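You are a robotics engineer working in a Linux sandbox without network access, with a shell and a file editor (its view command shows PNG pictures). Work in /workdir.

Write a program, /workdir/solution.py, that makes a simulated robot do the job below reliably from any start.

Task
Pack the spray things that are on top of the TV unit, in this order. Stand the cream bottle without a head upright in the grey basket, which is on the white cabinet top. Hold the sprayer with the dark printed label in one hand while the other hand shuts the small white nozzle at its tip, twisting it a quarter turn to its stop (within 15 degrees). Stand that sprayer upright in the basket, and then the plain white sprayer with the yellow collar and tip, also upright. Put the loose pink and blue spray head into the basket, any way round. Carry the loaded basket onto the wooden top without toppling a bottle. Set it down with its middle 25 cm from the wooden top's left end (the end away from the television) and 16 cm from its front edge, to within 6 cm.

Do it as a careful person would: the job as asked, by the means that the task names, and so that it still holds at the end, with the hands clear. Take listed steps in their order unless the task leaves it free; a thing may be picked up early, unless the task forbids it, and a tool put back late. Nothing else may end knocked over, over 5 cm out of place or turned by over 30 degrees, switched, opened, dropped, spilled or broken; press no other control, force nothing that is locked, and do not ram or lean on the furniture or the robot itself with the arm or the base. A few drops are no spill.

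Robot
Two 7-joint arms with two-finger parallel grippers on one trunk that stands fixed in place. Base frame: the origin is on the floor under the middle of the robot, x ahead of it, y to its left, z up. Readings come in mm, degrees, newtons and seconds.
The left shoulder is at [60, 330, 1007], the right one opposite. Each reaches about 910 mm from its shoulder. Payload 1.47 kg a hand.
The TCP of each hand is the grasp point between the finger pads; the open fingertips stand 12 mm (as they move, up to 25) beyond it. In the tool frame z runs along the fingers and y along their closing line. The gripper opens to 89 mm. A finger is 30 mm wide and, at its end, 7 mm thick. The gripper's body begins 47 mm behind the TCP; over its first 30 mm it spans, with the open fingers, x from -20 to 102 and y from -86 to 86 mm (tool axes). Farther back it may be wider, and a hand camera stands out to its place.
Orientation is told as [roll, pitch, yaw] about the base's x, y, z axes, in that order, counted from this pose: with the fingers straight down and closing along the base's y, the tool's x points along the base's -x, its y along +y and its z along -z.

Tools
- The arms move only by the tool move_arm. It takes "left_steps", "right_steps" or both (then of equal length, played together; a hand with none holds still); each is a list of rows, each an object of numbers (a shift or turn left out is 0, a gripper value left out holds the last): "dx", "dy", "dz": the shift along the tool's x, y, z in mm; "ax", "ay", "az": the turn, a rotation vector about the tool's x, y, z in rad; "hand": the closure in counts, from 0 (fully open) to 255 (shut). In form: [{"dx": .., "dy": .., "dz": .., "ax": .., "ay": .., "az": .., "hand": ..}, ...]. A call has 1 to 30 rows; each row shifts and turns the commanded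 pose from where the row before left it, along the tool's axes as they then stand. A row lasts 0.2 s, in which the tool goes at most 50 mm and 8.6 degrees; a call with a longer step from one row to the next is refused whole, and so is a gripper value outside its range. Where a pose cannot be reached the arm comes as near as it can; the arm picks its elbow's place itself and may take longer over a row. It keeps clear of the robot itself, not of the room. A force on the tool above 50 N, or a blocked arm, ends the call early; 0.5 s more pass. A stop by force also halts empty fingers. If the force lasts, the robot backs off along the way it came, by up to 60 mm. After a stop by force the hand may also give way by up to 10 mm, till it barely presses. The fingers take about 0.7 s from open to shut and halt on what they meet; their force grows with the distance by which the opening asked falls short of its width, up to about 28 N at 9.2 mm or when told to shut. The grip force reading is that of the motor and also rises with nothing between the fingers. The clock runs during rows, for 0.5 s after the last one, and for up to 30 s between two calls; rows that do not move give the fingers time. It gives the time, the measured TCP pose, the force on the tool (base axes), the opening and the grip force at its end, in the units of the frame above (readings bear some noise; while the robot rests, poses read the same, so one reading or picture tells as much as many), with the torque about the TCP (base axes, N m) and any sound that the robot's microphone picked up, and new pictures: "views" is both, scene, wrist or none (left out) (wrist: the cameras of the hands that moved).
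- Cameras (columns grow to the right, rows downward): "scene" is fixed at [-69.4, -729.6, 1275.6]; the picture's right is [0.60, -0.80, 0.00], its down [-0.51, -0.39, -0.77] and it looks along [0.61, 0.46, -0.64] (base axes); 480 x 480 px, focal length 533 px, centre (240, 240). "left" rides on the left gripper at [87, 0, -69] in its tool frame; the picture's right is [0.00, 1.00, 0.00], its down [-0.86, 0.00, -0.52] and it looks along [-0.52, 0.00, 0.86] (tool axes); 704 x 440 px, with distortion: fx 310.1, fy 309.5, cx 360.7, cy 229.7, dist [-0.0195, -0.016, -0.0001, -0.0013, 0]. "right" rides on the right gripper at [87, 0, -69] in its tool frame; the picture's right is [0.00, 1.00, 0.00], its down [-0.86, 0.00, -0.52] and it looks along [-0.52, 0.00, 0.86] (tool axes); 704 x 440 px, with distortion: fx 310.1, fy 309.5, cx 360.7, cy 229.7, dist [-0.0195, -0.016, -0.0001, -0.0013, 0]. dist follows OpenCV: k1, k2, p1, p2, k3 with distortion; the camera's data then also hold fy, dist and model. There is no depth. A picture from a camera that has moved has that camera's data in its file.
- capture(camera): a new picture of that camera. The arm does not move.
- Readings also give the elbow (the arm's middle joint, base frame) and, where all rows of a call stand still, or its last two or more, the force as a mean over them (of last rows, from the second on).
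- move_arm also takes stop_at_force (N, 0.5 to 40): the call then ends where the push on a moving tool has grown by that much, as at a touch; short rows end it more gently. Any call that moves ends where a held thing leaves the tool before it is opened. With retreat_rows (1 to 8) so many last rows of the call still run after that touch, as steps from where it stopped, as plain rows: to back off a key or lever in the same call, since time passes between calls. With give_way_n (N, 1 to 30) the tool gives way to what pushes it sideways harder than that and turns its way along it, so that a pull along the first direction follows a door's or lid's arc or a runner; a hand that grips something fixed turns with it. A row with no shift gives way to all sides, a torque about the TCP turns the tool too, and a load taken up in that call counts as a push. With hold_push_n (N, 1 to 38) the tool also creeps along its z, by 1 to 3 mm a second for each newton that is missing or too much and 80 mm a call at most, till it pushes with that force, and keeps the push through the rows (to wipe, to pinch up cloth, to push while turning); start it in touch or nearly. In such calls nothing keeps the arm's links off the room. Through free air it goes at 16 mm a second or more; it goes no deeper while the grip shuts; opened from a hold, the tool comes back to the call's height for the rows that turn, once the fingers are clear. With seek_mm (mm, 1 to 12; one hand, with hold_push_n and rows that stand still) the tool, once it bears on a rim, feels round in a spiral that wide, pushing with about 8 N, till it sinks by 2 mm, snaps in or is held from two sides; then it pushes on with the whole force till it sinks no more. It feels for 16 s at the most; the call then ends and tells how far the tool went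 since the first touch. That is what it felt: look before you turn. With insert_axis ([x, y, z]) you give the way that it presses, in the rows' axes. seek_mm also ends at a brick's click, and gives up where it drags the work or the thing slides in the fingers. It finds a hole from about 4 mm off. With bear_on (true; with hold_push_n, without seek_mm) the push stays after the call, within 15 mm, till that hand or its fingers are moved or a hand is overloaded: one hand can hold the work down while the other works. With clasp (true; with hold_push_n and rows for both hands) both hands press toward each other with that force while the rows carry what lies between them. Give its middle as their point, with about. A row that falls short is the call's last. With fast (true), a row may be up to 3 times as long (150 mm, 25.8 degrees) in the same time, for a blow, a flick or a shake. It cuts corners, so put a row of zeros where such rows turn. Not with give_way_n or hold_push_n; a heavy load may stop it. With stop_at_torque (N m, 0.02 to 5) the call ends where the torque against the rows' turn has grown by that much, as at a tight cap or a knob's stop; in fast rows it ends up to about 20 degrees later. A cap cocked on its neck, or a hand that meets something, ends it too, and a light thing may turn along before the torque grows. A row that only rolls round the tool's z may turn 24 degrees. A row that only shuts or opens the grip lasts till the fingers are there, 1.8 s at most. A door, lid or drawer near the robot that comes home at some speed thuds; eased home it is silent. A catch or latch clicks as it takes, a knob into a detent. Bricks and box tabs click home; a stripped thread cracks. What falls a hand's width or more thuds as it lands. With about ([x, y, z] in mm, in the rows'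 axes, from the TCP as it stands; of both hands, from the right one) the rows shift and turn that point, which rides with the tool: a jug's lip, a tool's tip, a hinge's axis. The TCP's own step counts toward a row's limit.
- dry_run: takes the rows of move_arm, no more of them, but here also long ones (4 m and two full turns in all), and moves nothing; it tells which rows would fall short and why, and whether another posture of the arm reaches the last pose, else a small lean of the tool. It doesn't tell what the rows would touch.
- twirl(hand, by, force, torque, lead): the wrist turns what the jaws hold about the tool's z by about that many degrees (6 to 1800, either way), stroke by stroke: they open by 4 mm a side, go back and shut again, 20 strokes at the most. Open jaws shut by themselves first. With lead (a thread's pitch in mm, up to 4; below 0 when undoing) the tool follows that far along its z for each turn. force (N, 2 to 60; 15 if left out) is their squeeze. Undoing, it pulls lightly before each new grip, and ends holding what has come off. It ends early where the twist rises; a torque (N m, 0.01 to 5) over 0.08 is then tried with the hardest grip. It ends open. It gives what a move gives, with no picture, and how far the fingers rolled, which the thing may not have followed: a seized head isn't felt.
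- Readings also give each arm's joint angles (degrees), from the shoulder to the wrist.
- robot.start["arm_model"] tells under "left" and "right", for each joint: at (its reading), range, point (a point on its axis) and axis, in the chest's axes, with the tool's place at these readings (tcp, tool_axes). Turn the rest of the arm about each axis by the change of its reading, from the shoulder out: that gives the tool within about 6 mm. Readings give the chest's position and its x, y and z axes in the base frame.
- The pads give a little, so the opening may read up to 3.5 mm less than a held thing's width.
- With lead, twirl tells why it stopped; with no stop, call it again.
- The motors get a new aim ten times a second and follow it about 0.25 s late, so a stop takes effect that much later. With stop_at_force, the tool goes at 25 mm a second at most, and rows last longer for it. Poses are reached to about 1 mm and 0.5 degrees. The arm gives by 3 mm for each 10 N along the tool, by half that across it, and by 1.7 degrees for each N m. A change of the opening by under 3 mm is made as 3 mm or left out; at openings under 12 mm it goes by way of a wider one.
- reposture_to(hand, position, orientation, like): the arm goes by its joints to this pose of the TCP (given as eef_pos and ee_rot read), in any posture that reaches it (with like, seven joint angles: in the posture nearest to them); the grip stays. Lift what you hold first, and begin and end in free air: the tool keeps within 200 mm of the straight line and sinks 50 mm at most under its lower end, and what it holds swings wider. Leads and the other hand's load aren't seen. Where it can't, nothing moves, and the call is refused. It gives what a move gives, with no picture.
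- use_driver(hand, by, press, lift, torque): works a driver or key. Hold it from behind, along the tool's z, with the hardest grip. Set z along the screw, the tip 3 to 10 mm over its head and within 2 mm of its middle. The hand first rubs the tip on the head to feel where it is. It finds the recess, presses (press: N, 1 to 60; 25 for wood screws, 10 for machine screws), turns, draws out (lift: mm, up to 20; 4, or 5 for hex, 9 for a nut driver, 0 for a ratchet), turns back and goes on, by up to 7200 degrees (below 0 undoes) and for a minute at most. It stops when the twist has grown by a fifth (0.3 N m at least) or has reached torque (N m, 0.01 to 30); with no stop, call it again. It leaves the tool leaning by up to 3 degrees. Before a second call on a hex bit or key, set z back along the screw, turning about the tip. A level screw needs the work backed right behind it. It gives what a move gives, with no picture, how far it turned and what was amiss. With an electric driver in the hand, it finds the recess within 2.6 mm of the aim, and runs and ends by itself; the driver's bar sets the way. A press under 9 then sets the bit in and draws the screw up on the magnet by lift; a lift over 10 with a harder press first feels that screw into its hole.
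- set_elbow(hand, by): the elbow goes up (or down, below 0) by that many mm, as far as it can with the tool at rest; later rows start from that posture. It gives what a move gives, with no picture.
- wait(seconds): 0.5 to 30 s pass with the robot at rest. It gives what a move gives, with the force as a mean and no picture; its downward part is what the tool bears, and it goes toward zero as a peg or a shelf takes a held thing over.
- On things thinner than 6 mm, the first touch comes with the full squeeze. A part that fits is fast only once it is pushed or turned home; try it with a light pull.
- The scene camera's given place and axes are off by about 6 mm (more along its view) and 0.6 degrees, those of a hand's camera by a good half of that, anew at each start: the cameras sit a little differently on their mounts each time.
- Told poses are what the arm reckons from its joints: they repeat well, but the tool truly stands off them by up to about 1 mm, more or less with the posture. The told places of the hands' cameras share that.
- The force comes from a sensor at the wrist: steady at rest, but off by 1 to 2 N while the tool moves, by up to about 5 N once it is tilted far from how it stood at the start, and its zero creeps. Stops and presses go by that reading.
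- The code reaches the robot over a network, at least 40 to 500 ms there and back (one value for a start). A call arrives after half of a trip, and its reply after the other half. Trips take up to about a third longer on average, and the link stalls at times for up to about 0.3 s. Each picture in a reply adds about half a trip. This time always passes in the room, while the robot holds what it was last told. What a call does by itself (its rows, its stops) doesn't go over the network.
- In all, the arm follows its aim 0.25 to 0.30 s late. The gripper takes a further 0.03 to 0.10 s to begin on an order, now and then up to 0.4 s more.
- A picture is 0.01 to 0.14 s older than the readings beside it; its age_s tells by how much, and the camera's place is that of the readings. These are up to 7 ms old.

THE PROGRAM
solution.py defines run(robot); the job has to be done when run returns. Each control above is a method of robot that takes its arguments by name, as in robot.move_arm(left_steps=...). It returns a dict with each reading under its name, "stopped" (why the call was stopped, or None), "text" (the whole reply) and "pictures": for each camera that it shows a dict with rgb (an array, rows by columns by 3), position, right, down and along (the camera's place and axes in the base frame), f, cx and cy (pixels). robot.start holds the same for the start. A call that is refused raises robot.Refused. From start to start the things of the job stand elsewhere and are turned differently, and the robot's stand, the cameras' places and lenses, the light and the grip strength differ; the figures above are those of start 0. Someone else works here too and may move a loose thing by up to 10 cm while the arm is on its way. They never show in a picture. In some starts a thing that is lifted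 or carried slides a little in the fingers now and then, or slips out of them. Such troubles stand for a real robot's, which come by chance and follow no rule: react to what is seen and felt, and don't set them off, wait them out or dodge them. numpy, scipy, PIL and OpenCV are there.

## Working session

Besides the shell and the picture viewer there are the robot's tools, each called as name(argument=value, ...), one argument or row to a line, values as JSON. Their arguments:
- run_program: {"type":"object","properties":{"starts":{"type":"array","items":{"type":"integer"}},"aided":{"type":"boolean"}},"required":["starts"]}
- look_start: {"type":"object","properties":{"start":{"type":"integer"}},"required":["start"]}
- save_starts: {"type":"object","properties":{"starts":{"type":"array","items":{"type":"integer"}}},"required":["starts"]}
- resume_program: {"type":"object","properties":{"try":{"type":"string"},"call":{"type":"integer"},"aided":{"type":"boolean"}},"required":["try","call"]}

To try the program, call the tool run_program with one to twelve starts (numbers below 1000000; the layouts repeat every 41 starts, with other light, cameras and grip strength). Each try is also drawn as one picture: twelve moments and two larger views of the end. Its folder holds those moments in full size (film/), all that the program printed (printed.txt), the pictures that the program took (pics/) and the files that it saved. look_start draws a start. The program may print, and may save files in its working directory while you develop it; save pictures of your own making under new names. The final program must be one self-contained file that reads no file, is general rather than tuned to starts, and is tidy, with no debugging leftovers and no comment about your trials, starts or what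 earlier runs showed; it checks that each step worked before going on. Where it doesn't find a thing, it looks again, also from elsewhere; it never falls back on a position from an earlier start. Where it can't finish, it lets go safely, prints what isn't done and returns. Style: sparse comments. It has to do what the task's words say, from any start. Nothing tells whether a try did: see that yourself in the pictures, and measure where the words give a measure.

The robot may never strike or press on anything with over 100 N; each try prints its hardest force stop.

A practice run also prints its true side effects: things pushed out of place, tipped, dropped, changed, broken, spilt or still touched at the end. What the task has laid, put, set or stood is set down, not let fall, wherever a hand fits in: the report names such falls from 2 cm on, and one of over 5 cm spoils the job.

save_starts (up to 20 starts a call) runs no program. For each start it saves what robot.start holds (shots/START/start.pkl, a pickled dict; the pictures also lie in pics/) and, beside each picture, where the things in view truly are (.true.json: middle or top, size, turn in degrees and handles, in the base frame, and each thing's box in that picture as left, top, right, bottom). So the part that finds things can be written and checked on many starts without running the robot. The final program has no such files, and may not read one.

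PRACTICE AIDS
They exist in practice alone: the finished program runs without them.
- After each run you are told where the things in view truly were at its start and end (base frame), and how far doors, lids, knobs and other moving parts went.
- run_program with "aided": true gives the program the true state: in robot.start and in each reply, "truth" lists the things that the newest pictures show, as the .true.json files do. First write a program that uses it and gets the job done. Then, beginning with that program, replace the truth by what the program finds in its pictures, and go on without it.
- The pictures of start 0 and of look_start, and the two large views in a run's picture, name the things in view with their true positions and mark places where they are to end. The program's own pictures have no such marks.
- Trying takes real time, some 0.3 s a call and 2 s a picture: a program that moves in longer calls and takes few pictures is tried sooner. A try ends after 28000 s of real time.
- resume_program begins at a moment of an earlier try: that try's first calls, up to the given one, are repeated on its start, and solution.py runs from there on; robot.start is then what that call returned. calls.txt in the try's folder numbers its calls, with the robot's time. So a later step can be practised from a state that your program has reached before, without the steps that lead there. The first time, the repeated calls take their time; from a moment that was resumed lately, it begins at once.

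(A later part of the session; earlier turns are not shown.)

```bash
cd /workdir && cat dev/p4_view.py dev/p5_find.py dev/p6_scene.py dev/p7_arm.py
```

```text
# ---------------------------------------------------------------- pictures

def blur(image, sigma):
    return cv2.GaussianBlur(image, (0, 0), sigma)


def slopes(image):
    return cv2.Sobel(image, cv2.CV_32F, 1, 0, scale=1 / 8), cv2.Sobel(image, cv2.CV_32F, 0, 1, scale=1 / 8)


class View:
    """A hand camera's picture with its place, and the maps that the fits read."""

    def __init__(self, picture, shift=(0, 0, 0), hidden=()):
        R = Rotation.from_matrix(np.array([picture[k] for k in ("right", "down", "along")]).T).as_matrix()
        self.pose = Pose(np.array(picture["position"]) + R @ np.array(shift, float), R)
        self.focal = np.array([picture["f"], picture.get("fy", picture["f"])])
        self.centre = np.array([picture["cx"], picture["cy"]])
        self.dist = np.array(picture.get("dist", np.zeros(5)), float)
        self.rgb = np.asarray(picture["rgb"])
        self.size = np.array(self.rgb.shape[1::-1])
        self.seen = np.zeros(self.rgb.shape[:2], np.float32)
        self.seen[3:-3, 3:-3] = 1
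        for part in hidden:
            if (self.pose.local(part)[:, 2] > 15).all():
                cv2.fillConvexPoly(self.seen, cv2.convexHull(self.project(part).astype(np.int32)), 0)
        self.log = np.log(blur(self.rgb.astype(np.float32), 0.8) + 12)
        self.light = self.log.mean(2)
        self.maps = {}

    def project(self, points):
        return self.pixels(self.pose.local(points))

    def pixels(self, local):
        depth = np.maximum(local[..., 2], 1.0)
        x, y = local[..., 0] / depth, local[..., 1] / depth
        k1, k2, p1, p2, k3 = self.dist
        r = np.minimum(x * x + y * y, 2.6)
        scale = 1 + r * (k1 + r * (k2 + r * k3))
        return np.stack([x * scale + 2 * p1 * x * y + p2 * (r + 2 * x * x),
                         y * scale + p1 * (r + 2 * y * y) + 2 * p2 * x * y], -1) * self.focal + self.centre

    def rays(self, pixels):
        matrix = np.array([[self.focal[0], 0, self.centre[0]], [0, self.focal[1], self.centre[1]], [0, 0, 1]])
        flat = cv2.undistortPoints(np.asarray(pixels, float).reshape(-1, 1, 2), matrix, self.dist)[:, 0]
        return unit(np.c_[flat, np.ones(len(flat))]) @ self.pose.R.T

    def map(self, name, sigma=0):
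        if (name, sigma) not in self.maps:
            if sigma:
                image = blur(self.map(name), sigma)
            else:
                image = getattr(self, "_" + name)().astype(np.float32)
                image *= self.seen if image.ndim == 2 else self.seen[..., None]
            self.maps[name, sigma] = image
        return self.maps[name, sigma]

    def read(self, name, pixels, sigma=0):
        image = self.map(name, sigma)
        flat = np.clip(pixels.reshape(-1, 2), -9, 2000).astype(np.float32)
        grid = np.resize(flat, (len(flat) // 1000 + 1, 1000, 2))
        values = cv2.remap(image, grid, None, cv2.INTER_LINEAR).reshape((-1,) + image.shape[2:])
        return values[:len(flat)].reshape(pixels.shape[:-1] + image.shape[2:])

    def along(self, name, points, ahead, sigma):
        """How strongly an oriented map agrees with the short lines from points to ahead."""
        pixels = self.project(points)
        way = unit(self.project(ahead) - pixels)
        values = self.read(name, pixels, sigma)
        return values[..., 0] * (way[..., 1] ** 2 - way[..., 0] ** 2) - values[..., 1] * 2 * way[..., 0] * way[..., 1]

    def _visible(self):
        return self.seen.copy()

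    def _light(self):
        return self.light - np.median(self.light)

    def _warm(self):
        return self.log[..., 0] - self.log[..., 2]

    def _texture(self):
        dx, dy = slopes(self.light)
        xx, xy, yy = blur(dx * dx, 3), blur(dx * dy, 3), blur(dy * dy, 3)
        weaker = np.sqrt(np.maximum((xx + yy) / 2 - np.hypot((xx - yy) / 2, xy), 0))
        return ramp(weaker - np.median(weaker), 0.002, 0.025)

    def _edge(self):
        dx, dy = slopes(np.dstack([self.light, 0.6 * blur(self.log[..., 1] - self.log[..., 2], 0.8)]))
        a, b = (dx * dx - dy * dy).sum(2), 2 * (dx * dy).sum(2)
        power = np.hypot(a, b) + 1e-9
        return np.dstack([a, b]) * (1 / (np.sqrt(power) * (np.sqrt(power) + 0.04)))[..., None]

    def _rise(self):
        dx, dy = slopes(self.light)
        return np.dstack([dx, dy]) / (np.hypot(dx, dy) + 0.15)[..., None]


def search(score, start, spread, rounds=8, count=160, seed=0):
    """Cross-entropy search for the numbers that score best; score takes rows of them."""
    rng = np.random.default_rng(seed)
    best = mean = np.array(start, float)
    cover = np.diag(np.array(spread, float) ** 2)
    for _ in range(rounds):
        tries = np.r_[[best, mean], rng.multivariate_normal(mean, cover, count)]
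        scores = score(tries)
        elite = tries[np.argsort(-scores)[:count // 7]]
        cover = 0.75 * (elite - mean).T @ (elite - mean) / len(elite) + 0.15 * cover
        best, mean = elite[0], elite.mean(0)
    return best, scores.max()


# ---------------------------------------------------------------- finding things

def mount_error(views):
    """How far a hand's camera sits off its told place, from the open fingers' outline."""
    points, ahead = lines([(16.2, 50.9, 0), (16.2, 50.9, 9.3), (16.2, 46.5, 9.3)], [(13.3, 44, 9.9), (-11.2, 44, 9.9)],
                          [(-13.2, 44, 7.9), (-13.2, 44, -22)], step=1.0)
    mirror = np.array([1, -1, 1])
    points, ahead = MOUNT.local(np.r_[points, ahead * mirror]), MOUNT.local(np.r_[ahead, points * mirror])

    def score(shifts, sigma):
        total = 0
        for view in views:
            pixels = view.pixels(points - shifts[:, None])
            way, rise = unit(view.pixels(ahead - shifts[:, None]) - pixels), view.read("rise", pixels, sigma)
            total += (rise[..., 1] * way[..., 0] - rise[..., 0] * way[..., 1]).mean(1) / len(views)
        return total

    shift, _ = search(lambda shifts: score(shifts, 3), np.zeros(3), [3] * 3)
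    shift, quality = search(lambda shifts: score(shifts, 0), shift, [0.7] * 3)
    return shift if quality > 0.3 else np.zeros(3)


def in_batches(score, rows, size=2000):
    return np.concatenate([score(rows[i:i + size]) for i in range(0, len(rows), size)])


def find_room(views):
    """The room's frame: on the floor under the wooden top's front left corner."""
    wood = lines([(0, CABINET_RIGHT, WOOD_TOP), (0, 0, WOOD_TOP)], step=15), \
        lines([(0, 0, WOOD_TOP), (WALL, 0, WOOD_TOP)], step=8)
    cabinet = [(0, CABINET_RIGHT), (CABINET_FRONT, CABINET_RIGHT), (CABINET_FRONT, CABINET_LEFT), (WALL, CABINET_LEFT)]
    edges = wood + (lines([(x, y, CABINET_TOP) for x, y in cabinet], step=25),
                    lines([(WALL, 0, WOOD_TOP), (WALL, -550, WOOD_TOP)], step=30))

    def score(rows, sigma):
        poses, total = level(rows, 0), 0
        for view in views:
            for points, ahead in edges:
                total += view.along("edge", poses.apply(points), poses.apply(ahead), sigma).mean(1)
            for points, ahead in wood:
                out = np.cross(UP, ahead - points) * (5 + 3 * sigma)
                inner, outer = (view.project(poses.apply(points + side * out)) for side in (-1, 1))
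                step = view.read("warm", inner, 1.5) - view.read("warm", outer, 1.5)
                total += (np.clip(step / 0.3, -1, 1) * view.read("visible", inner) * view.read("visible", outer)).mean(1)
        return total / len(views)

    rows = grid(np.arange(250, 700, 8.0), np.arange(-350, 250, 8.0), [-4, 0, 4])
    starts = peaks(rows, in_batches(lambda part: score(part, 3), rows), [25, 25, 10], 3)
    fits = [search(lambda part: score(part, 2), row, [5, 5, 1.5], count=80) for row in starts]
    row, quality = search(lambda part: score(part, 0), max(fits, key=lambda fit: fit[1])[0], [2, 2, 0.3], count=80)
    return level(row, 0), quality


def basket_score(views, poses, sigma):
    rim, out = basket_loop(step=18 if sigma > 1 else 6)
    rim[:, 2] = rim_height(rim)
    ahead = rim + unit(np.roll(rim, -1, 0) - np.roll(rim, 1, 0))
    lattice, normals = basket_loop(42, 4, step=25)
    floor = np.c_[grid(np.linspace(-110, 110, 5), [-65, 0, 65]), np.full(15, BASKET_FLOOR)]
    total = 0
    for view in views:
        total += 2 * view.along("edge", poses.apply(rim), poses.apply(ahead), sigma).mean(1)
        step = view.read("light", view.project(poses.apply(rim + 9 * out)), 1.5) \
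            - view.read("light", view.project(poses.apply(rim - 9 * out)), 1.5)
        total += 0.5 * np.clip(step / 0.25, -1, 1).mean(1)
        if sigma > 1:
            wall = poses.apply(lattice)
            facing = ramp(np.sum(unit(wall - view.pose.p) * ((normals - FLARE * UP) @ poses.inverse.R), -1), 0.1, 0.4)
            total += 1.5 * (facing * view.read("texture", view.project(wall))).mean(1)
            total -= view.read("texture", view.project(poses.apply(floor))).mean(1) / 2
    return total / len(views)


def find_basket(views, rows, height):
    """The basket's pose near the best of the given rows of x, y and yaw."""
    def score(sigma):
        return lambda part: basket_score(views, level(part, height), sigma)

    starts = peaks(rows, in_batches(score(4), rows), [25, 25, 12], 6)
    fits = [search(score(2), row, [7, 7, 3], count=70) for row in starts]
    row, quality = search(score(0.7), max(fits, key=lambda fit: fit[1])[0], [2, 2, 0.7], count=70)
    return level(row, height), quality


# ---------------------------------------------------------------- clearance

FAR = 3000
FURNITURE = {
    "wall": ((WALL, -FAR, 0), (FAR, FAR, FAR)),
    "cabinet": ((CABINET_FRONT, -FAR, 0), (WALL, CABINET_LEFT, CABINET_TOP - 3)),
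    "wood": ((0, -FAR, 0), (WALL, 0, WOOD_TOP - 3)),
    "switches": ((WALL - 24, 38, 580), (FAR, 187, 674)),
    "television": ((170, -FAR, 0), (FAR, -570, 915)),
    "television foot": ((55, -FAR, 0), (FAR, -645, 500)),
    "cloth": ((175, 360, 0), (FAR, 520, 440)),
}
UNSEEN = ((0, -600, 0), (FAR, 500, 660))
ROBOT = [((-FAR, -FAR, 660), (175, FAR, 745)), ((-FAR, 240, 660), (145, 420, 1080)), ((-FAR, -420, 660), (145, -240, 1080))]
ABOVE_THINGS = WOOD_TOP + 230


def box_distance(points, low, high):
    beyond = np.maximum(np.array(low) - points, points - np.array(high))
    return norm(np.maximum(beyond, 0)) + np.minimum(beyond.max(-1), 0)


def fingertip(opening):
    return 25 - 13 * (opening / 89) ** 2


def hand_spheres(opening, closing_to=None):
    """Spheres round a hand in its tool frame, as rows of x, y, z and radius."""
    half, tip = opening / 2, fingertip(opening if closing_to is None else closing_to)
    knuckle = [np.interp(opening, [0, 37, 89], place) for place in ([41, 58, 76], [-40, -50, -70])]
    side = [(x, half + 6.5, tip - back, 6.5) for x in (-9, 0, 9) for back in (6, 18, 30)]
    side += [(x, y, z, 11) for x in (-7, 7) for y, z in ((half + 15, tip - 45), knuckle)]
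    side += [(0, 30, -78, 23), (0, 27, -105, 27), (0, 14, -140, 38)]
    middle = [(0, 0, -78, 23), (0, 0, -185, 46), (0, 0, -235, 50), (-45, 0, -150, 27),
              (86, 0, -73, 24), (62, 0, -95, 15), (40, 0, -115, 15)]
    return np.r_[side, np.array(side) * [1, -1, 1, 1], middle]


def padded(points, radius):
    return np.c_[points, np.full(len(points), radius)]


def placed(poses, spheres):
    centres = poses.apply(spheres[:, :3])
    return np.concatenate([centres, np.broadcast_to(spheres[:, 3:], centres.shape[:-1] + (1,))], -1)


def crowding(gap, least=2.5, ample=22):
    return np.where(gap < least, np.inf, (np.maximum(ample - gap, 0) / 11) ** 2)


class Scene:
    """Where the room and the loose things are believed to be."""

    def __init__(self):
        self.room = None
        self.poses = {}
        self.unsure = set(SHAPES)
        self.furniture = dict(FURNITURE, unseen=UNSEEN)

    def distance(self, points, skip=()):
        local = self.room.local(points)
        fields = [box_distance(local, *box) for name, box in self.furniture.items() if name not in skip]
        fields += [box_distance(points, *box) for box in ROBOT]
        fields += [SHAPES[name].distance(pose.local(points)) for name, pose in self.poses.items() if name not in skip]
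        return np.min(fields, 0)

    def gap(self, spheres, skip=()):
        return (self.distance(spheres[..., :3], skip) - spheres[..., 3]).min(-1)

    def hides(self, eye, points, skip=()):
        """Whether something stands between an eye and each point."""
        way = unit(eye - points)[..., None, :] * np.arange(12, 260, 7.0)[:, None]
        return self.distance(points[..., None, :] + way, (*skip, "unseen", "switches")).min(-1) < 1

    def over_basket(self, points, inset=15):
        if BASKET not in self.poses:
            return np.zeros(np.shape(points)[:-1], bool)
        return past_rim(self.poses[BASKET].local(points)) < -inset

    def top(self, points):
        """The height of the furniture under points."""
        local = self.room.local(points)
        return np.where((local[..., 0] > 0) & (local[..., 1] < 0), WOOD_TOP, CABINET_TOP)

    def ground(self, points):
        floor = self.poses[BASKET].p[2] + BASKET_FLOOR if BASKET in self.poses else 0
        return np.where(self.over_basket(points), floor, self.top(points))

    def packed(self, name):
        pose = self.poses[name]
        if name == SPRAY_HEAD:
            middle = pose.at([0, 0, 0])
            return self.over_basket(middle, 5) and self.over_basket(pose.at(HEAD_WEIGHT)) \
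                and pose.at(HEAD_WEIGHT)[2] < self.ground(middle) + RIM_HEIGHT
        return self.over_basket(pose.p, 45) and pose.tilt < 12

    def put(self, name, pose):
        if name == BASKET and name in self.poses:
            change = pose @ self.poses[BASKET].inverse
            self.poses.update({each: change @ self.poses[each] for each in self.contents()})
        self.poses[name] = pose
        self.unsure.discard(name)

    def contents(self):
        return [name for name, pose in self.poses.items()
                if name != BASKET and self.over_basket(pose.at(HEAD_WEIGHT if name == SPRAY_HEAD else 50 * UP))]


# ---------------------------------------------------------------- arms

OPEN = 88.9
SIGHT = MOUNT.R @ unit([0, -0.12, 1])


@dataclass
class Load:
    name: str
    hold: Pose
    way: np.ndarray
    width: float
    spheres: np.ndarray


class Arm:
    def __init__(self, robot, readings, scene, side):
        self.robot, self.readings, self.scene, self.side = robot, readings, scene, side
        chest = Pose(readings["chest position"], np.array(readings["chest axes"]).T)
        self.kinematics = Kinematics(readings["arm_model"][side], chest)
        self.other = self.load = None
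        self.mount_shift = np.zeros(3)

    def read(self, name):
        return np.array(self.readings[f"{self.side}_{name}"], float)

    @property
    def pose(self):
        return Pose(self.read("eef_pos"), Rotation.from_euler("xyz", self.read("ee_rot"), True).as_matrix() @ DOWNWARD)

    @property
    def opening(self):
        return float(self.read("opening"))

    def call(self, control, **arguments):
        try:
            reply = getattr(self.robot, control)(**arguments)
        except self.robot.Refused as refusal:
            raise Mishap(f"the {self.side} arm was refused a move: {refusal}") from None
        self.readings.update(reply)
        return reply

    def links(self, q):
        """The tool's poses, and spheres round the forearm and wrist."""
        tool, points, axes = self.kinematics.forward(np.atleast_2d(q))
        wrist = points[:, 4:5]
        centres = np.concatenate([wrist - axes[:, 4:5] * np.array([90, 170, 250, 330.0])[:, None], points[:, 3:4],
                                  wrist + axes[:, 5:6] * np.array([-40, 40.0])[:, None]], 1)
        return tool, np.concatenate([centres, np.full(centres.shape[:2] + (1,), 64.0)], -1)

    def body(self, q):
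        tool, links = self.links(q)
        spheres = hand_spheres(self.opening)
        if self.load:
            spheres = np.r_[spheres, placed(self.load.hold, self.load.spheres)]
        return tool, np.concatenate([placed(tool, spheres), links], 1)

    def gap(self, q):
        tool, body = self.body(q)
        other = self.other.body(self.other.read("joint angles"))[1][0]
        apart = (cdist(body[..., :3].reshape(-1, 3), other[:, :3]) - other[:, 3]).min(1).reshape(body.shape[:2])
        return tool, np.minimum(self.scene.gap(body), (apart - body[..., 3]).min(1))

    def assess(self, stops, spheres, costs=0.0, skip=(), limit=120):
        """For each row of tool poses in stops, the cost of passing through them and the posture at the first."""
        costs = costs + np.zeros(len(stops[0]))
        for stop in stops:
            wrist = stop.backed(247).p
            costs[(norm(wrist - self.kinematics.shoulder) > 725) | (wrist[:, 0] < 200) | (stop.tilt < 100)] = np.inf
        chosen, gap = cheapest(costs, 8000), np.inf
        for stop in sorted(stops, key=lambda each: each.p[:, 2].mean()):
            gap = np.minimum(gap, self.scene.gap(placed(stop[chosen], spheres), skip))
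            chosen, gap = chosen[gap > 0], gap[gap > 0]
        reach = np.max([norm(stop[chosen].backed(247).p - self.kinematics.shoulder) for stop in stops], 0)
        costs[chosen] += crowding(gap)
        chosen = chosen[cheapest(costs[chosen] + 4 * ramp(reach, 630, 725) ** 2, limit)]
        total, postures = np.full(len(costs), np.inf), np.zeros((len(costs), 7))
        if len(chosen):
            q, strain = self.kinematics.postures(stops[0][chosen])
            postures[chosen] = q
            for stop in stops:
                q, reached = self.kinematics.solve(stop[chosen], q, rounds=14)
                cramped = self.kinematics.strain(q) + crowding(self.scene.gap(self.links(q)[1]))
                strain = np.maximum(strain, np.where(reached, cramped, np.inf))
            total[chosen] = costs[chosen] + strain
        return total, postures

    def effort(self, postures):
        return np.abs(postures - self.read("joint angles")).max(-1) / 120

    def leg_is_clear(self, start, end):
        shares = np.linspace(0, 1, 6 + int(np.abs(end - start).max() / 2.5))
        tool, gap = self.gap(start + shares[:, None] * (end - start))
        gone = np.r_[0, np.cumsum(norm(np.diff(tool.p, axis=0)))]
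        needed = np.minimum(20, np.minimum(gap[0] + 0.1 * gone, gap[-1] + 0.1 * (gone[-1] - gone)) - 3)
        astray = norm(tool.p - (tool.p[0] + shares[:, None] * (tool.p[-1] - tool.p[0]))).max()
        tipped = angle_between(tool.R @ tool.R[0, 2], UP)
        return (gap >= needed).all() and astray < 160 and tool.p[:, 2].min() > tool.p[[0, -1], 2].min() - 40 \
            and (not self.load or tipped.max() < tipped[-1] + 25)

    def route(self, end):
        """Postures that lead to the given one with every leg clear of the room and the other arm."""
        start = self.read("joint angles")
        if self.leg_is_clear(start, end):
            return [end]
        ends = self.links([start, end])[0]
        share, rise, back, inward = grid([0, 0.25, 0.5, 0.75, 1], [10, 80, 170], [0, 90], [0, 90]).T[..., None]
        seeds = start + share * (end - start)
        axes = self.links(seeds)[0].R
        places = ends.p[0] + share * (ends.p[1] - ends.p[0]) + rise * UP - back * axes[..., 2]
        places += inward * unit((self.kinematics.shoulder - places) * [1, 1, 0])
        vias, reached = self.kinematics.solve(Pose(places, axes), seeds, rest=np.zeros(7))
        nodes = np.r_[[start, end], vias[reached & (self.gap(vias)[1] > 20) & (self.kinematics.strain(vias) < 5)]]
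        lengths = cdist(nodes, nodes) + 100
        while True:
            before = dijkstra(lengths, indices=1, return_predecessors=True)[1]
            if before[0] < 0:
                raise Mishap(f"the {self.side} arm has no clear way")
            path = [0]
            while path[-1] != 1:
                path.append(before[path[-1]])
            blocked = next((leg for leg in itertools.pairwise(path) if not self.leg_is_clear(*nodes[list(leg)])), None)
            if blocked is None:
                return nodes[path[1:]]
            lengths[blocked] = lengths[blocked[::-1]] = 0

    def travel(self, goal, posture):
        distance, angle = self.pose.gap(goal)
        if distance < 35 and angle < 12 and self.effort(posture) < 0.17:
            return self.glide(goal)
        for _ in range(3):
            route = self.route(posture)
            for q, tool in zip(route, [*self.links(route)[0][:-1], goal]):
                angles = Rotation.from_matrix(tool.R @ DOWNWARD).as_euler("xyz", True)
                stopped = self.call("reposture_to", hand=self.side, position=tool.p.tolist(),
                                    orientation=angles.tolist(), like=q.tolist())["stopped"]
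                self.check_grip()
                if stopped:
                    raise Mishap(f"the {self.side} arm was stopped: {stopped}")
                if self.effort(q) > 0.13:
                    break
            if self.is_at(goal):
                return None
        raise Mishap(f"the {self.side} arm did not arrive")

    def is_at(self, goal):
        distance, angle = self.pose.gap(goal)
        return distance < 6 and angle < 3

    def rows(self, waypoints, step):
        rows = []
        for start, end in itertools.pairwise([self.pose, *waypoints]):
            distance, angle = start.gap(end)
            count = max(1, int(np.ceil(max(distance / step, angle / 8))))
            for a, b in itertools.pairwise(start.toward(end, np.arange(count + 1) / count)):
                change = a.inverse @ b
                rows.append(dict(zip(("dx", "dy", "dz", "ax", "ay", "az"), [*change.p.tolist(), *spin(change.R).tolist()])))
        return rows

    def glide(self, *waypoints, step=35, **stops):
        """Moves the tool along straight lines; tells whether a touch ended the move."""
        rows = self.rows(waypoints, step)
        for first in range(0, len(rows), 30):
            stopped = self.call("move_arm", **{f"{self.side}_steps": rows[first:first + 30]}, **stops)["stopped"]
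            self.check_grip()
            if stopped and stops:
                return True
            if stopped:
                raise Mishap(f"the {self.side} arm was stopped: {stopped}")
        if not self.is_at(waypoints[-1]):
            raise Mishap(f"the {self.side} arm fell short")
        return False

    def grip(self, opening):
        if opening == 0 or abs(self.opening - opening) > 3:
            self.call("move_arm", **{f"{self.side}_steps": [{"hand": round(255 * (1 - opening / OPEN))}]})

    @property
    def held(self):
        return self.pose @ self.load.hold

    def take(self, name, way):
        pose = self.scene.poses[name] if name == BASKET else self.scene.poses.pop(name)
        self.load = Load(name, self.pose.inverse @ pose, way, self.opening, padded(SHAPES[name].skin[::2], 2))

    def unload(self):
        self.scene.put(self.load.name, self.held)
        self.scene.unsure.add(self.load.name)
        self.load = None

    def check_grip(self):
        if self.load and self.opening < min(0.45 * self.load.width, 8):
            name = self.load.name
            self.unload()
            raise Mishap(f"{name} slipped out of the {self.side} hand")

    def view(self, picture):
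        told = View(picture).pose @ MOUNT.inverse
        half, tip = self.opening / 2, fingertip(self.opening)
        finger = np.array([(x, y, z) for x in (-18, 19) for y, z in (
            (half - 2, tip + 2), (half + 11, tip + 2), (half + 22, -25), (half + 45, -50), (half - 8, -50))])
        view = View(picture, self.mount_shift, [told.apply(finger), told.apply(finger * [1, -1, 1])])
        view.tool = told
        return view

    def look(self):
        return self.view(self.call("capture", camera=self.side)["pictures"][self.side])

    def viewpoint(self, target, distance, earlier=(), skip=()):
        """A free pose and posture from which the camera sees a point, from another side than the earlier views."""
        heading = bearing(target - self.kinematics.shoulder)
        axes = aim(*grid(heading + np.arange(-75, 76, 25), [0, 15, 30, 45, 60], [0, 90, 180, 270]).T)
        sight = axes @ SIGHT
        eyes = target - distance * sight
        costs = (angle_between(sight, -UP) / 28) ** 2 + norm(eyes - self.pose.at(MOUNT.p)) / 600
        around = target + grid([-30, 0, 30], [-30, 0, 30], [8])
        costs += 5 * self.scene.hides(eyes[:, None], around, skip).mean(1)
        for view in earlier:
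            costs += 4 * (1 - ramp(angle_between(sight, target - view.pose.p), 10, 35))
        tools = Pose(eyes - axes @ MOUNT.p, axes)
        costs[tools.backed(-25).p[:, 2] < ABOVE_THINGS] = np.inf
        costs, postures = self.assess([tools], hand_spheres(OPEN) + [0, 0, 0, 15], costs, limit=40)
        costs += self.effort(postures)
        best = np.argmin(costs)
        return costs[best], tools[best], postures[best]

    def park(self):
        side = np.sign(self.kinematics.shoulder[1])
        home = Pose([390, 420 * side, 860], aim(15 * side, 10, 180))
        if self.pose.gap(home)[0] > 40:
            self.travel(home, self.kinematics.postures(stack([home]))[0][0])
```

```bash
cd /workdir && cat dev/p8_plan.py dev/q2_job.py
```

```text
# ---------------------------------------------------------------- planning

STANDOFF = 75
SLOTS = np.array([[-85, 42, 0], [0, -42, 0], [85, 42, 0]])
TWIST_STROKE = 115


class Grips:
    """Tool poses on a shape that close to one width, each with the way in that leaves the shape untouched."""

    def __init__(self, shape, tools, costs, width, opening, ways=None):
        ways = tools.R[..., 2] if ways is None else ways
        self.width, self.opening, self.spheres = width, opening, hand_spheres(opening, width)
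        gap = np.min([(shape.distance(tools.shifted(-back * ways).apply(self.spheres[:, :3])) - self.spheres[:, 3]).min(1)
                      for back in range(0, STANDOFF, 12)], 0)
        costs = costs + crowding(gap, 1.5, 8)
        free = np.isfinite(costs)
        self.tools, self.ways, self.costs = tools[free], ways[free], costs[free]

    def as_held(self, load):
        """The one grip that a hand has on its load."""
        grip = copy.copy(self)
        grip.tools, grip.ways = stack([load.hold.inverse]), load.way[None]
        return grip

    def stops(self, things, index, name):
        """From hovering to the grip on a thing and up to carrying height with it; reversed, they set it down."""
        tools = things @ self.tools[index]
        way = (things.R @ self.ways[index][..., None])[..., 0]
        near = tools.shifted(-STANDOFF * way)
        hover = near.shifted(np.maximum(ABOVE_THINGS - near.backed(-25).p[..., 2:], 0) * UP)
        lift = (carrying_height(name) - things.apply(SHAPES[name].corners[::3])[..., 2].min(-1))[..., None] * UP
        return [hover, near, tools.shifted(-STANDOFF / 2 * way), tools, tools.shifted(0.3 * lift), tools.shifted(lift)]


def carrying_height(name):
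    return CABINET_TOP + (235 if name == SPRAY_HEAD else HANDLE_HEIGHT + 38)


def neck_grips(shape):
    heading, tilt = grid(np.arange(0, 360, 15), [25, 35, 45, 55, 70, 85]).T
    tools = Pose(130 * UP, aim(heading, tilt, 180)).backed(4)
    if shape is BOTTLE:
        return Grips(shape, tools, ((tilt - 38) / 25) ** 2, 37, 66)
    # A sprayer's head would hook the fingers on a slanting way out.
    return Grips(shape, tools, 2 + ((tilt - 42) / 25) ** 2, 37, 66, unit(tools.R[..., 2] * [1, 1, 0]))


def barrel_grips():
    """Grips on the flat sides of a sprayer's head, from behind, with the fingertips clear of its round stem."""
    tilt = np.arange(12.0, 45, 6)
    axes = aim(0, tilt, 180)
    tools = Pose([11, 0, 169] + axes @ [15, 0, -fingertip(17)], axes)
    return Grips(SPRAYER, tools, ((tilt - 28) / 20) ** 2, 17, 52)


def round_grips(stretch, width, opening, count, extra):
    """Random grips across a round stretch of the loose head, given by its ends' heights in the head's frame."""
    rng = np.random.default_rng(0)
    height, heading, lean, depth, aside = rng.uniform([stretch[0], 0, 12, 7, -7], [stretch[1], 360, 115, 20, 7], (count, 5)).T
    axes = turn([1, 0, 0], 180) @ aim(heading, lean, rng.choice([0, 180], count))
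    places = np.c_[np.interp(height, TUBE[::-1, 2], TUBE[::-1, 0]), 0 * height, height] + aside[:, None] * axes[..., 0]
    costs = extra + ((20 - depth) / 14) ** 2 + (aside / 9) ** 2 + ramp(-height, 65, 85)
    return Grips(HEAD, Pose(places, axes).backed(fingertip(width) - depth), costs, width, opening)


def rim_grips():
    straight = (np.abs(Basket.outward).max(1) > 0.999) & (Basket.rim[:, 2] < RIM_HEIGHT + 1) | \
        (np.abs(Basket.rim[:, 1]) < 10)
    index, flip, lean, depth = grid(np.flatnonzero(straight), [-1, 1], [-30, -15, 0, 15, 30], [38, 50]).T
    rim, outward = Basket.rim[index.astype(int)], Basket.outward[index.astype(int)]
    down = unit(-UP - FLARE * outward)
    across = unit(outward - FLARE * UP) * flip[:, None]
    axes = np.stack([np.cross(across, down), across, down], -1) @ turn([0, 1, 0], lean)
    tools = Pose(rim - 4 * outward, axes).backed(fingertip(3) - depth)
    return Grips(Basket, tools, (norm(rim[:, :2]) - RIM[1]) / 15 + (lean / 30) ** 2 + (50 - depth) / 15, 3.2, 30)


def all_grips():
    sprayer = [barrel_grips(), neck_grips(SPRAYER)]
    head = [round_grips((-82, 20), 4.4, 38, 14000, 0), round_grips((46, 48), 33, 58, 3000, 0.5)]
    return {CREAM: [neck_grips(BOTTLE)], LABELLED: sprayer, PLAIN: sprayer, SPRAY_HEAD: head, BASKET: [rim_grips()]}


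def settled(scene, name, poses):
    """The poses raised or lowered till the thing touches the ground, and the cost of lowering it there."""
    shape = SHAPES[name]
    lowest = poses.apply(shape.corners)[..., 2].min(-1)
    poses = poses.shifted((scene.ground(poses.p) - lowest)[:, None] * UP)
    gap = np.min([scene.gap(placed(poses.shifted(rise * UP), padded(shape.skin, 0)), (name, "wood", "cabinet"))
                  for rise in (0, 45, 90, 135)], 0)
    return poses, crowding(gap, 2, 10)


def bottle_places(scene, name, shoulder):
    """Upright poses in the basket. Three bottles stand in a zigzag that leaves the middle of the near side free."""
    basket = scene.poses[BASKET]
    inside = basket.local(np.array([scene.poses[each].p for each in scene.contents() if each in BOTTLES and each != name]
                                   ).reshape(-1, 3)) * [1, 1, 0]
    spots = grid(np.linspace(-85, 85, 13), np.linspace(-42, 42, 7), [0])
    costs = np.full(len(spots), np.inf)
    for slots in (SLOTS, -SLOTS):
        free = slots[cdist(slots, inside).min(1, initial=FAR) > 100]
        pattern = 6 * abs(3 - len(inside) - len(free)) + 3 * (basket.R @ slots.sum(0) @ [1, 0.6, 0] > 0)
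        for slot in free:
            nearness = (norm(basket.apply(free) - shoulder).max() - norm(basket.at(slot) - shoulder)) / 50
            costs = np.minimum(costs, pattern + nearness + norm(spots - slot) / 10)
    costs = np.where(cdist(spots, inside).min(1, initial=FAR) > 97, np.minimum(costs, 20), np.inf)
    index, yaw = grid(cheapest(costs, 8), np.arange(0, 360, 15)).T
    poses, extra = settled(scene, name, Pose(basket.apply(spots[index.astype(int)]), yawed(yaw)))
    return poses, costs[index.astype(int)] + extra


def head_attitudes():
    """Turns of the loose head with its tube up, slanting or level, and what each costs."""
    rows = np.r_[grid([0], [0], np.arange(0, 360, 30)), grid(np.arange(0, 360, 45), [25, 50], np.arange(0, 360, 45)),
                 grid(np.arange(0, 360, 15), [88], [90, 270])]
    return aim(rows[:, 0], rows[:, 1], rows[:, 2]), np.minimum(rows[:, 1], 50) / 40


def head_places(scene):
    """Poses of the loose head in the roomiest corners of the basket."""
    floor = scene.poses[BASKET].apply(grid(np.arange(-110, 111, 10), np.arange(-70, 71, 10), [30]))
    spots = peaks(floor, scene.distance(floor, (SPRAY_HEAD, "wood", "cabinet")), [35, 35, 1], 4)
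    axes, costs = head_attitudes()
    spot, turned = grid(range(len(spots)), range(len(axes))).astype(int).T
    poses = Pose(spots[spot] - axes[turned] @ [5, 0, 60], axes[turned])
    inside = scene.over_basket(poses.p, 30)
    poses, extra = settled(scene, SPRAY_HEAD, poses[inside])
    return poses, costs[turned[inside]] + extra


def free_places(scene, name):
    """Poses on the wooden top where a thing can rest to be gripped anew."""
    spots = scene.room.apply(grid([90, 140, 190], np.arange(-100, -500, -50), [WOOD_TOP + 60]))
    room = np.minimum(scene.distance(spots, (name, "wood", "cabinet")), 130)
    spots = peaks(spots, room + spots[:, 1] / 20, [60, 60, 1], 3)
    axes = yawed(np.arange(0, 360, 15))
    costs = angle_between(axes[..., 0], [0, 1, 0]) / 60 * (name != CREAM)
    if name == SPRAY_HEAD:
        axes, costs = head_attitudes()
    spot, turned = grid(range(len(spots)), range(len(axes))).astype(int).T
    poses, extra = settled(scene, name, Pose(spots[spot], axes[turned]))
    return poses, costs[turned] + extra


@dataclass
class Plan:
    cost: float = np.inf
    arm: Arm = None
    grips: Grips = None
    index: int = 0
    goal: Pose = None
    posture: np.ndarray = None


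def best_plan(plans):
    return min(plans, key=lambda plan: plan.cost, default=Plan())


def plan_transfer(arms, name, families, goals, goal_costs):
    """The best grip with which an arm can take a thing and set it down at one of the goals."""
    picks, best = [], Plan()
    for arm, grips in itertools.product(arms, families):
        stops = grips.stops(arm.scene.poses[name], np.arange(len(grips.tools)), name)
        costs, postures = arm.assess(stops, grips.spheres, grips.costs, (name,))
        picks.append((costs + arm.effort(postures) / 2, postures, arm, grips))
    for costs, postures, arm, grips in sorted(picks, key=lambda pick: pick[0].min()):
        index, goal = grid(cheapest(costs, 40), cheapest(goal_costs, 300)).astype(int).T
        if len(index) and costs.min() + goal_costs.min() < best.cost:
            total, _ = arm.assess(grips.stops(goals[goal], index, name)[::-1], grips.spheres,
                                  costs[index] + goal_costs[goal], (name,))
            k = np.argmin(total)
            best = best_plan([best, Plan(total[k], arm, grips, index[k], goals[goal[k]], postures[index[k]])])
    return best


def plan_placing(arm, grips, goals, goal_costs):
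    usable = cheapest(goal_costs, 300)
    if not len(usable):
        return Plan()
    grips = grips.as_held(arm.load)
    stops = grips.stops(goals[usable], np.zeros(len(usable), int), arm.load.name)[::-1]
    costs, postures = arm.assess(stops, grips.spheres, goal_costs[usable])
    k = np.argmin(costs + arm.effort(postures) / 2)
    return Plan(costs[k], arm, grips, 0, goals[usable[k]], postures[k])


def nozzle_tool(roll, back=0.0):
    """The pose on a sprayer of the tool whose fingertips pinch the nozzle."""
    axes = aim(180, angle_between(NOZZLE_AXIS, UP), 180) @ yawed(roll)
    return Pose(NOZZLE, axes).backed(fingertip(14.5) - 5 + back)


def plan_twist(holder):
    """Where one hand holds the sprayer, and how the other is rolled when it begins to twist."""
    scene, helper, hold = holder.scene, holder.other, holder.load.hold
    side = np.sign(helper.kinematics.shoulder[1])
    stations = scene.room @ level(grid([30, 80, 130], [-60, -140, -220], side * np.array([50, 70, 90, 110])), WOOD_TOP + 45)
    costs = crowding(scene.gap(placed(stations, holder.load.spheres)), 15, 35)
    costs, postures = holder.assess([stations @ hold.inverse], hand_spheres(holder.opening), costs)
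    rolls, hand = np.arange(-180, 180, 15), hand_spheres(32, 14.5)
    own, turning = placed(hold.inverse, hand_spheres(holder.opening)), []
    for roll in rolls:
        swept = placed(nozzle_tool(roll + np.linspace(0, TWIST_STROKE, 9)), hand).reshape(-1, 4)
        turning.append((cdist(swept[:, :3], own[:, :3]) - swept[:, 3:] - own[:, 3]).min())
    station, roll = grid(range(len(stations)), range(len(rolls))).astype(int).T
    stops = [stations[station] @ nozzle_tool(rolls[roll] + by, back)
             for by, back in ((0, 60), (0, 0), (TWIST_STROKE / 2, 0), (TWIST_STROKE, 0), (TWIST_STROKE, 60))]
    total, second = helper.assess(stops, hand, costs[station] + crowding(np.array(turning), 1, 15)[roll], limit=250)
    k = np.argmin(total)
    if not np.isfinite(total[k]):
        raise Mishap("the hands cannot meet at the nozzle")
    return stations[station[k]], postures[station[k]], rolls[roll[k]], second[k]


def basket_path(scene, start, goal):
    """Level poses of the basket from where it stands to a goal, just above the tops and clear of the wall."""
    first, last = scene.room.inverse @ start, scene.room.inverse @ goal
    share = np.linspace(0, 1, 13)
    yaws = bearing(first.R[:, 0]) + wrap(bearing(last.R[:, 0]) - bearing(first.R[:, 0])) * ramp(share, 0.2, 0.9)
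    places = first.p + ramp(share, 0.1, 1)[:, None] * (last.p - first.p)
    places[:, 2] = max(first.p[2], last.p[2]) + 24
    deepest = WALL - 35 - (Basket.rim @ yawed(yaws)[:, 0].T).max(0)
    places[1:-1, 0] = np.minimum(places[1:-1, 0], deepest[1:-1])
    return scene.room @ Pose(places, yawed(yaws))


def roomier_places(scene, name):
    """Poses of the basket on the cabinet that leave more room round a thing beside it."""
    basket, points = scene.poses[BASKET], scene.poses[name].apply(SHAPES[name].skin)
    rows = grid([25, 60, 95], np.arange(150, 360, 25), bearing((scene.room.inverse @ basket).R[:, 0]) + np.arange(-90, 91, 15))
    goals = scene.room @ level(rows, CABINET_TOP)
    room = np.array([past_rim(goal.local(points)).min() for goal in goals])
    free = scene.gap(placed(goals, padded(Basket.skin, 0)), (BASKET, *scene.contents(), "cabinet")) > 12
    distance, angle = basket.gap(goals)
    costs = np.maximum(120 - room, 0) + distance / 8 + angle / 4 + np.maximum(60 - rows[:, 0], 0) / 5
    return goals[cheapest(np.where(free & (room > past_rim(basket.local(points)).min() + 30), costs, np.inf), 3)]


def plan_carry(arms, grips, goals):
    """The best grip on the rim with which one arm can carry the basket to one of the goals."""
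    scene, plans = arms[0].scene, []
    start, riders = scene.poses[BASKET], (BASKET, *scene.contents())
    index = np.arange(len(grips.tools))
    hover, near, _, tools = grips.stops(start, index, BASKET)[:4]
    costs = grips.costs + crowding(np.min([scene.gap(placed(stop, grips.spheres), (BASKET,)) for stop in (
        hover, near, tools.backed(50), tools.backed(25), tools)], 0))
    for arm, goal in itertools.product(arms, goals):
        path = basket_path(scene, start, goal)
        passing = scene.gap(placed(path[2:], padded(Basket.skin, 0)), (*riders, SPRAY_HEAD, "wood", "cabinet")).min()
        extra = abs(wrap(bearing(goal.R[:, 0]) - bearing(start.R[:, 0]))) / 90 + crowding(passing, 3, 15)
        stops = [hover, tools, *(pose @ grips.tools for pose in path[::2]), *grips.stops(goal, index, BASKET)[3::-3]]
        total, postures = arm.assess(stops, grips.spheres, costs + extra, riders, limit=60)
        k = np.argmin(total)
        plans.append(Plan(total[k], arm, grips, k, goal, postures[k]))
    return best_plan(plans)


# ---------------------------------------------------------------- the job

GOAL = np.array([160.0, -250.0])
TRIES = 8


class Job:
    def __init__(self, robot):
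        self.scene, readings = Scene(), dict(robot.start)
        self.arms = left, right = [Arm(robot, readings, self.scene, side) for side in ("left", "right")]
        left.other, right.other = right, left
        self.lookout = Lookout(self.scene, self.arms)
        self.grips, self.grip_used = all_grips(), None
        self.nozzle_turned, self.nozzle_shut = 0, False

    def holder(self, name):
        return next((arm for arm in self.arms if arm.load and arm.load.name == name), None)

    def repeat(self, attempt, *arguments):
        """Repeats an attempt till it finds its work done."""
        for _ in range(TRIES):
            try:
                if attempt(*arguments):
                    return
            except Mishap as mishap:
                print(f"Trying again: {mishap}.")
        raise Mishap("too many tries")

    def pack(self, name):
        if not self.holder(name):
            self.lookout.find(name)
            if self.scene.packed(name) and not self.needs_twist(name):
                return True
            self.lookout.find(BASKET)
            self.pick(name, self.plan_pick(name))
        if self.needs_twist(name) and self.grip_used is self.grips[name][0]:
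            self.shut_nozzle(self.holder(name))
        self.set_down(self.holder(name))
        return False

    def needs_twist(self, name):
        return name == LABELLED and not self.nozzle_shut

    def basket_places(self, name):
        if name == SPRAY_HEAD:
            return head_places(self.scene)
        return bottle_places(self.scene, name, self.arms[1].kinematics.shoulder)

    def plan_pick(self, name):
        """A grip that serves to pack the thing, or else one to put it where it can be gripped better."""
        arms, families = self.arms, self.grips[name]
        if self.needs_twist(name):
            arms, families = arms[1:], families[:1]
        plan = plan_transfer(arms, name, families, *self.basket_places(name))
        if plan.cost > 7:
            aside = plan_transfer(self.arms, name, self.grips[name], *free_places(self.scene, name))
            aside.cost += 3
            plan = best_plan([plan, aside])
        if plan.cost > 7 and not self.scene.packed(name) and self.make_room(name):
            raise Mishap(f"the basket was in the way of {name}")
        if plan.cost == np.inf:
            self.scene.unsure.add(name)
            raise Mishap(f"no hand can reach {name}")
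        return plan

    def make_room(self, name):
        """Moves the basket along the cabinet, away from a thing that it hems in."""
        goals = roomier_places(self.scene, name)
        if len(goals):
            self.move_basket(goals)
            self.scene.unsure.add(name)
        return len(goals) > 0

    def close_on(self, name, plan, depths=(0,)):
        """Goes to the planned grip, looking at the thing on the way, and shuts the hand on it."""
        arm, grips, planned = plan.arm, plan.grips, self.scene.poses[name]
        arm.other.park()
        arm.grip(grips.opening)
        arm.travel(grips.stops(planned, plan.index, name)[0], plan.posture)
        for stage in ("hover", "near"):
            self.lookout.confirm(name, arm.look())
            hover, near, _, tool = grips.stops(self.scene.poses[name], plan.index, name)[:4]
            distance, angle = near.gap(grips.stops(planned, plan.index, name)[1])
            if distance > 30 or angle > 20 or self.scene.gap(placed(tool, grips.spheres), (name,)) < 0:
                raise Mishap(f"{name} is not where it was")
            if stage == "near" or norm(hover.p - near.p) < 30:
                break
            arm.glide(near)
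        arm.glide(near, tool.toward(near, 0.5))
        touched = arm.glide(tool, step=6, stop_at_force=7)
        if not touched or arm.is_at(tool):
            arm.grip(0)
            if max(0.45 * grips.width, grips.width - 9) < arm.opening < grips.width + 7:
                self.grip_used = grips
                return arm.take(name, grips.ways[plan.index])
        self.scene.unsure.add(name)
        self.withdraw(arm, grips.opening, near, hover)
        raise Mishap(f"the hand did not close well on {name}")

    def withdraw(self, arm, opening, near, hover):
        arm.grip(opening)
        arm.glide(near, hover, step=25)

    def pick(self, name, plan):
        self.close_on(name, plan)
        arm = plan.arm
        arm.glide(plan.grips.as_held(arm.load).stops(arm.held, 0, name)[-1], step=25)

    def plan_set_down(self, arm):
        name = arm.load.name
        plan = Plan() if self.needs_twist(name) else plan_placing(arm, self.grip_used, *self.basket_places(name))
        if plan.cost == np.inf:
            plan = plan_placing(arm, self.grip_used, *free_places(self.scene, name))
        if plan.cost == np.inf:
            raise Mishap(f"there is no place for {name}")
        return plan

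    def set_down(self, arm):
        name, plan = arm.load.name, self.plan_set_down(arm)
        above, basket = plan.grips.stops(plan.goal, 0, name)[-1], self.scene.poses[BASKET]
        arm.other.park()
        arm.travel(above, plan.posture)
        view = arm.look()
        self.lookout.check_hold(arm, [view])
        goal = plan.goal
        if self.scene.over_basket(goal.p):
            self.lookout.confirm(BASKET, view)
            goal = self.scene.poses[BASKET] @ basket.inverse @ goal
        hover, near, _, tool, _, now_above = self.grip_used.as_held(arm.load).stops(goal, 0, name)
        distance, angle = now_above.gap(above)
        if distance > 40 or angle > 12:
            raise Mishap(f"the place for {name} has changed")
        arm.glide(now_above, tool.shifted(18 * UP), step=25)
        touched = arm.glide(tool.shifted(-9 * UP), step=3, stop_at_force=3)
        early = arm.pose.p[2] - tool.p[2]
        if name != SPRAY_HEAD and not (touched and -7 < early < 9):
            arm.glide(now_above, step=25)
            raise Mishap(f"{name} did not come to stand where expected")
        arm.unload()
        self.withdraw(arm, self.grip_used.opening, near.shifted(early * UP), hover.shifted(early * UP))

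    def shut_nozzle(self, holder):
        helper = holder.other
        station, posture, roll, helper_posture = plan_twist(holder)
        holder.travel(station @ holder.load.hold.inverse, posture)
        helper.grip(32)
        helper.travel(holder.held @ nozzle_tool(roll, 60), helper_posture)
        for _ in range(3):
            self.lookout.check_hold(holder, [holder.look(), helper.look()])
            sprayer = holder.held
            helper.glide(sprayer @ nozzle_tool(roll, 60), sprayer @ nozzle_tool(roll, 20))
            try:
                if self.pinch_nozzle(helper, sprayer @ nozzle_tool(roll)):
                    self.twist(helper)
            finally:
                helper.grip(32)
                helper.glide(helper.pose.backed(60), step=20)
            holder.check_grip()
            if self.nozzle_shut:
                return helper.park()
            helper.glide(sprayer @ nozzle_tool(roll, 60))
        raise Mishap("the nozzle did not come to its stop")

    def pinch_nozzle(self, helper, tool):
        """Shuts the fingers on the nozzle; a wider grip is on the head behind it, a narrower one on its very tip."""
        for _ in range(3):
            if helper.glide(tool, step=5, stop_at_force=6):
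                return False
            helper.grip(0)
            if 13 < helper.opening < 16:
                return True
            tool = tool.backed(2.5 if helper.opening > 14.5 else -3)
            helper.grip(32)
        return False

    def twist(self, helper):
        """Turns the nozzle clockwise in small steps till the torque between the hands rises at its stop."""
        start = helper.pose

        def torque():
            helper.call("wait", seconds=0.5)
            return (helper.other.read("moment") - helper.read("moment")) @ start.R[:, 2] / 2

        rest, felt, steps = torque(), [], np.linspace(0, TWIST_STROKE, 12)
        for angle in steps[1:]:
            helper.glide(start @ Pose(np.zeros(3), yawed(angle)))
            felt.append(torque() - rest)
            if helper.opening < 11 or helper.other.opening < 11:
                return
            self.nozzle_turned += steps[1]
            if felt[-1] > (np.median(felt[:-1]) + 0.05 if len(felt) > 3 else 0.14):
                self.nozzle_shut = self.nozzle_turned > 80
                return

    def move_basket(self, goals):
        plan = plan_carry(self.arms, self.grips[BASKET][0], goals)
        if plan.cost == np.inf:
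            self.scene.unsure.add(BASKET)
            raise Mishap("no hand can carry the basket")
        arm, goal = plan.arm, plan.goal
        self.close_on(BASKET, plan)
        try:
            path = basket_path(self.scene, arm.held, goal)
            arm.glide(path[0] @ arm.load.hold.inverse, step=8)
            self.lookout.check_hold(arm, [arm.look()])
            arm.glide(*(path[1:] @ arm.load.hold.inverse), step=18)
            self.lookout.check_hold(arm, [arm.look()])
            arm.glide(path[-1] @ arm.load.hold.inverse, step=8)
        finally:
            self.lower(arm, plan.grips)

    def lower(self, arm, grips):
        """Sets what a hand holds straight down and takes the hand away."""
        if arm.load:
            bottom = arm.held.apply(SHAPES[arm.load.name].corners)[:, 2].min()
            arm.glide(arm.pose.shifted((CABINET_TOP - 15 - bottom) * UP), step=3, stop_at_force=5)
            arm.unload()
        near = arm.pose.backed(STANDOFF)
        self.withdraw(arm, grips.opening, near, near.shifted(max(ABOVE_THINGS + 25 - near.p[2], 0) * UP))

    def deliver(self):
        scene = self.scene
        self.lookout.find(BASKET)
        basket = scene.room.inverse @ scene.poses[BASKET]
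        if norm(basket.p[:2] - GOAL) < 30:
            return True
        self.move_basket(scene.room @ level(grid(GOAL[:1], GOAL[1:], [90, -90]), WOOD_TOP))
        return False

    def tidy_up(self):
        for arm in self.arms:
            try:
                if arm.load:
                    self.set_down(arm)
            except Mishap:
                self.lower(arm, self.grip_used)
            arm.park()

    def work(self):
        """Does the steps in their order, and again what the last look finds undone; returns what is left."""
        steps = [(f"packing {name}", self.pack, name) for name in (*BOTTLES, SPRAY_HEAD)]
        steps.append(("carrying the basket", self.deliver))
        left = [step[0] for step in steps]
        try:
            self.repeat(self.lookout.survey)
            for _ in range(2):
                left = [step[0] for step in steps]
                for _, *step in steps:
                    self.repeat(*step)
                    left.pop(0)
                self.lookout.review()
        except Mishap as mishap:
            print(f"Stopping: {mishap}.")
        return left + ["shutting the nozzle"] * (not self.nozzle_shut)


def run(robot):
    job = Job(robot)
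    left = job.work()
    try:
        job.tidy_up()
    except Mishap as mishap:
        left.append(f"clearing the hands ({mishap})")
    print("Not done: " + ", ".join(left) + "." if left else "All done.")
```

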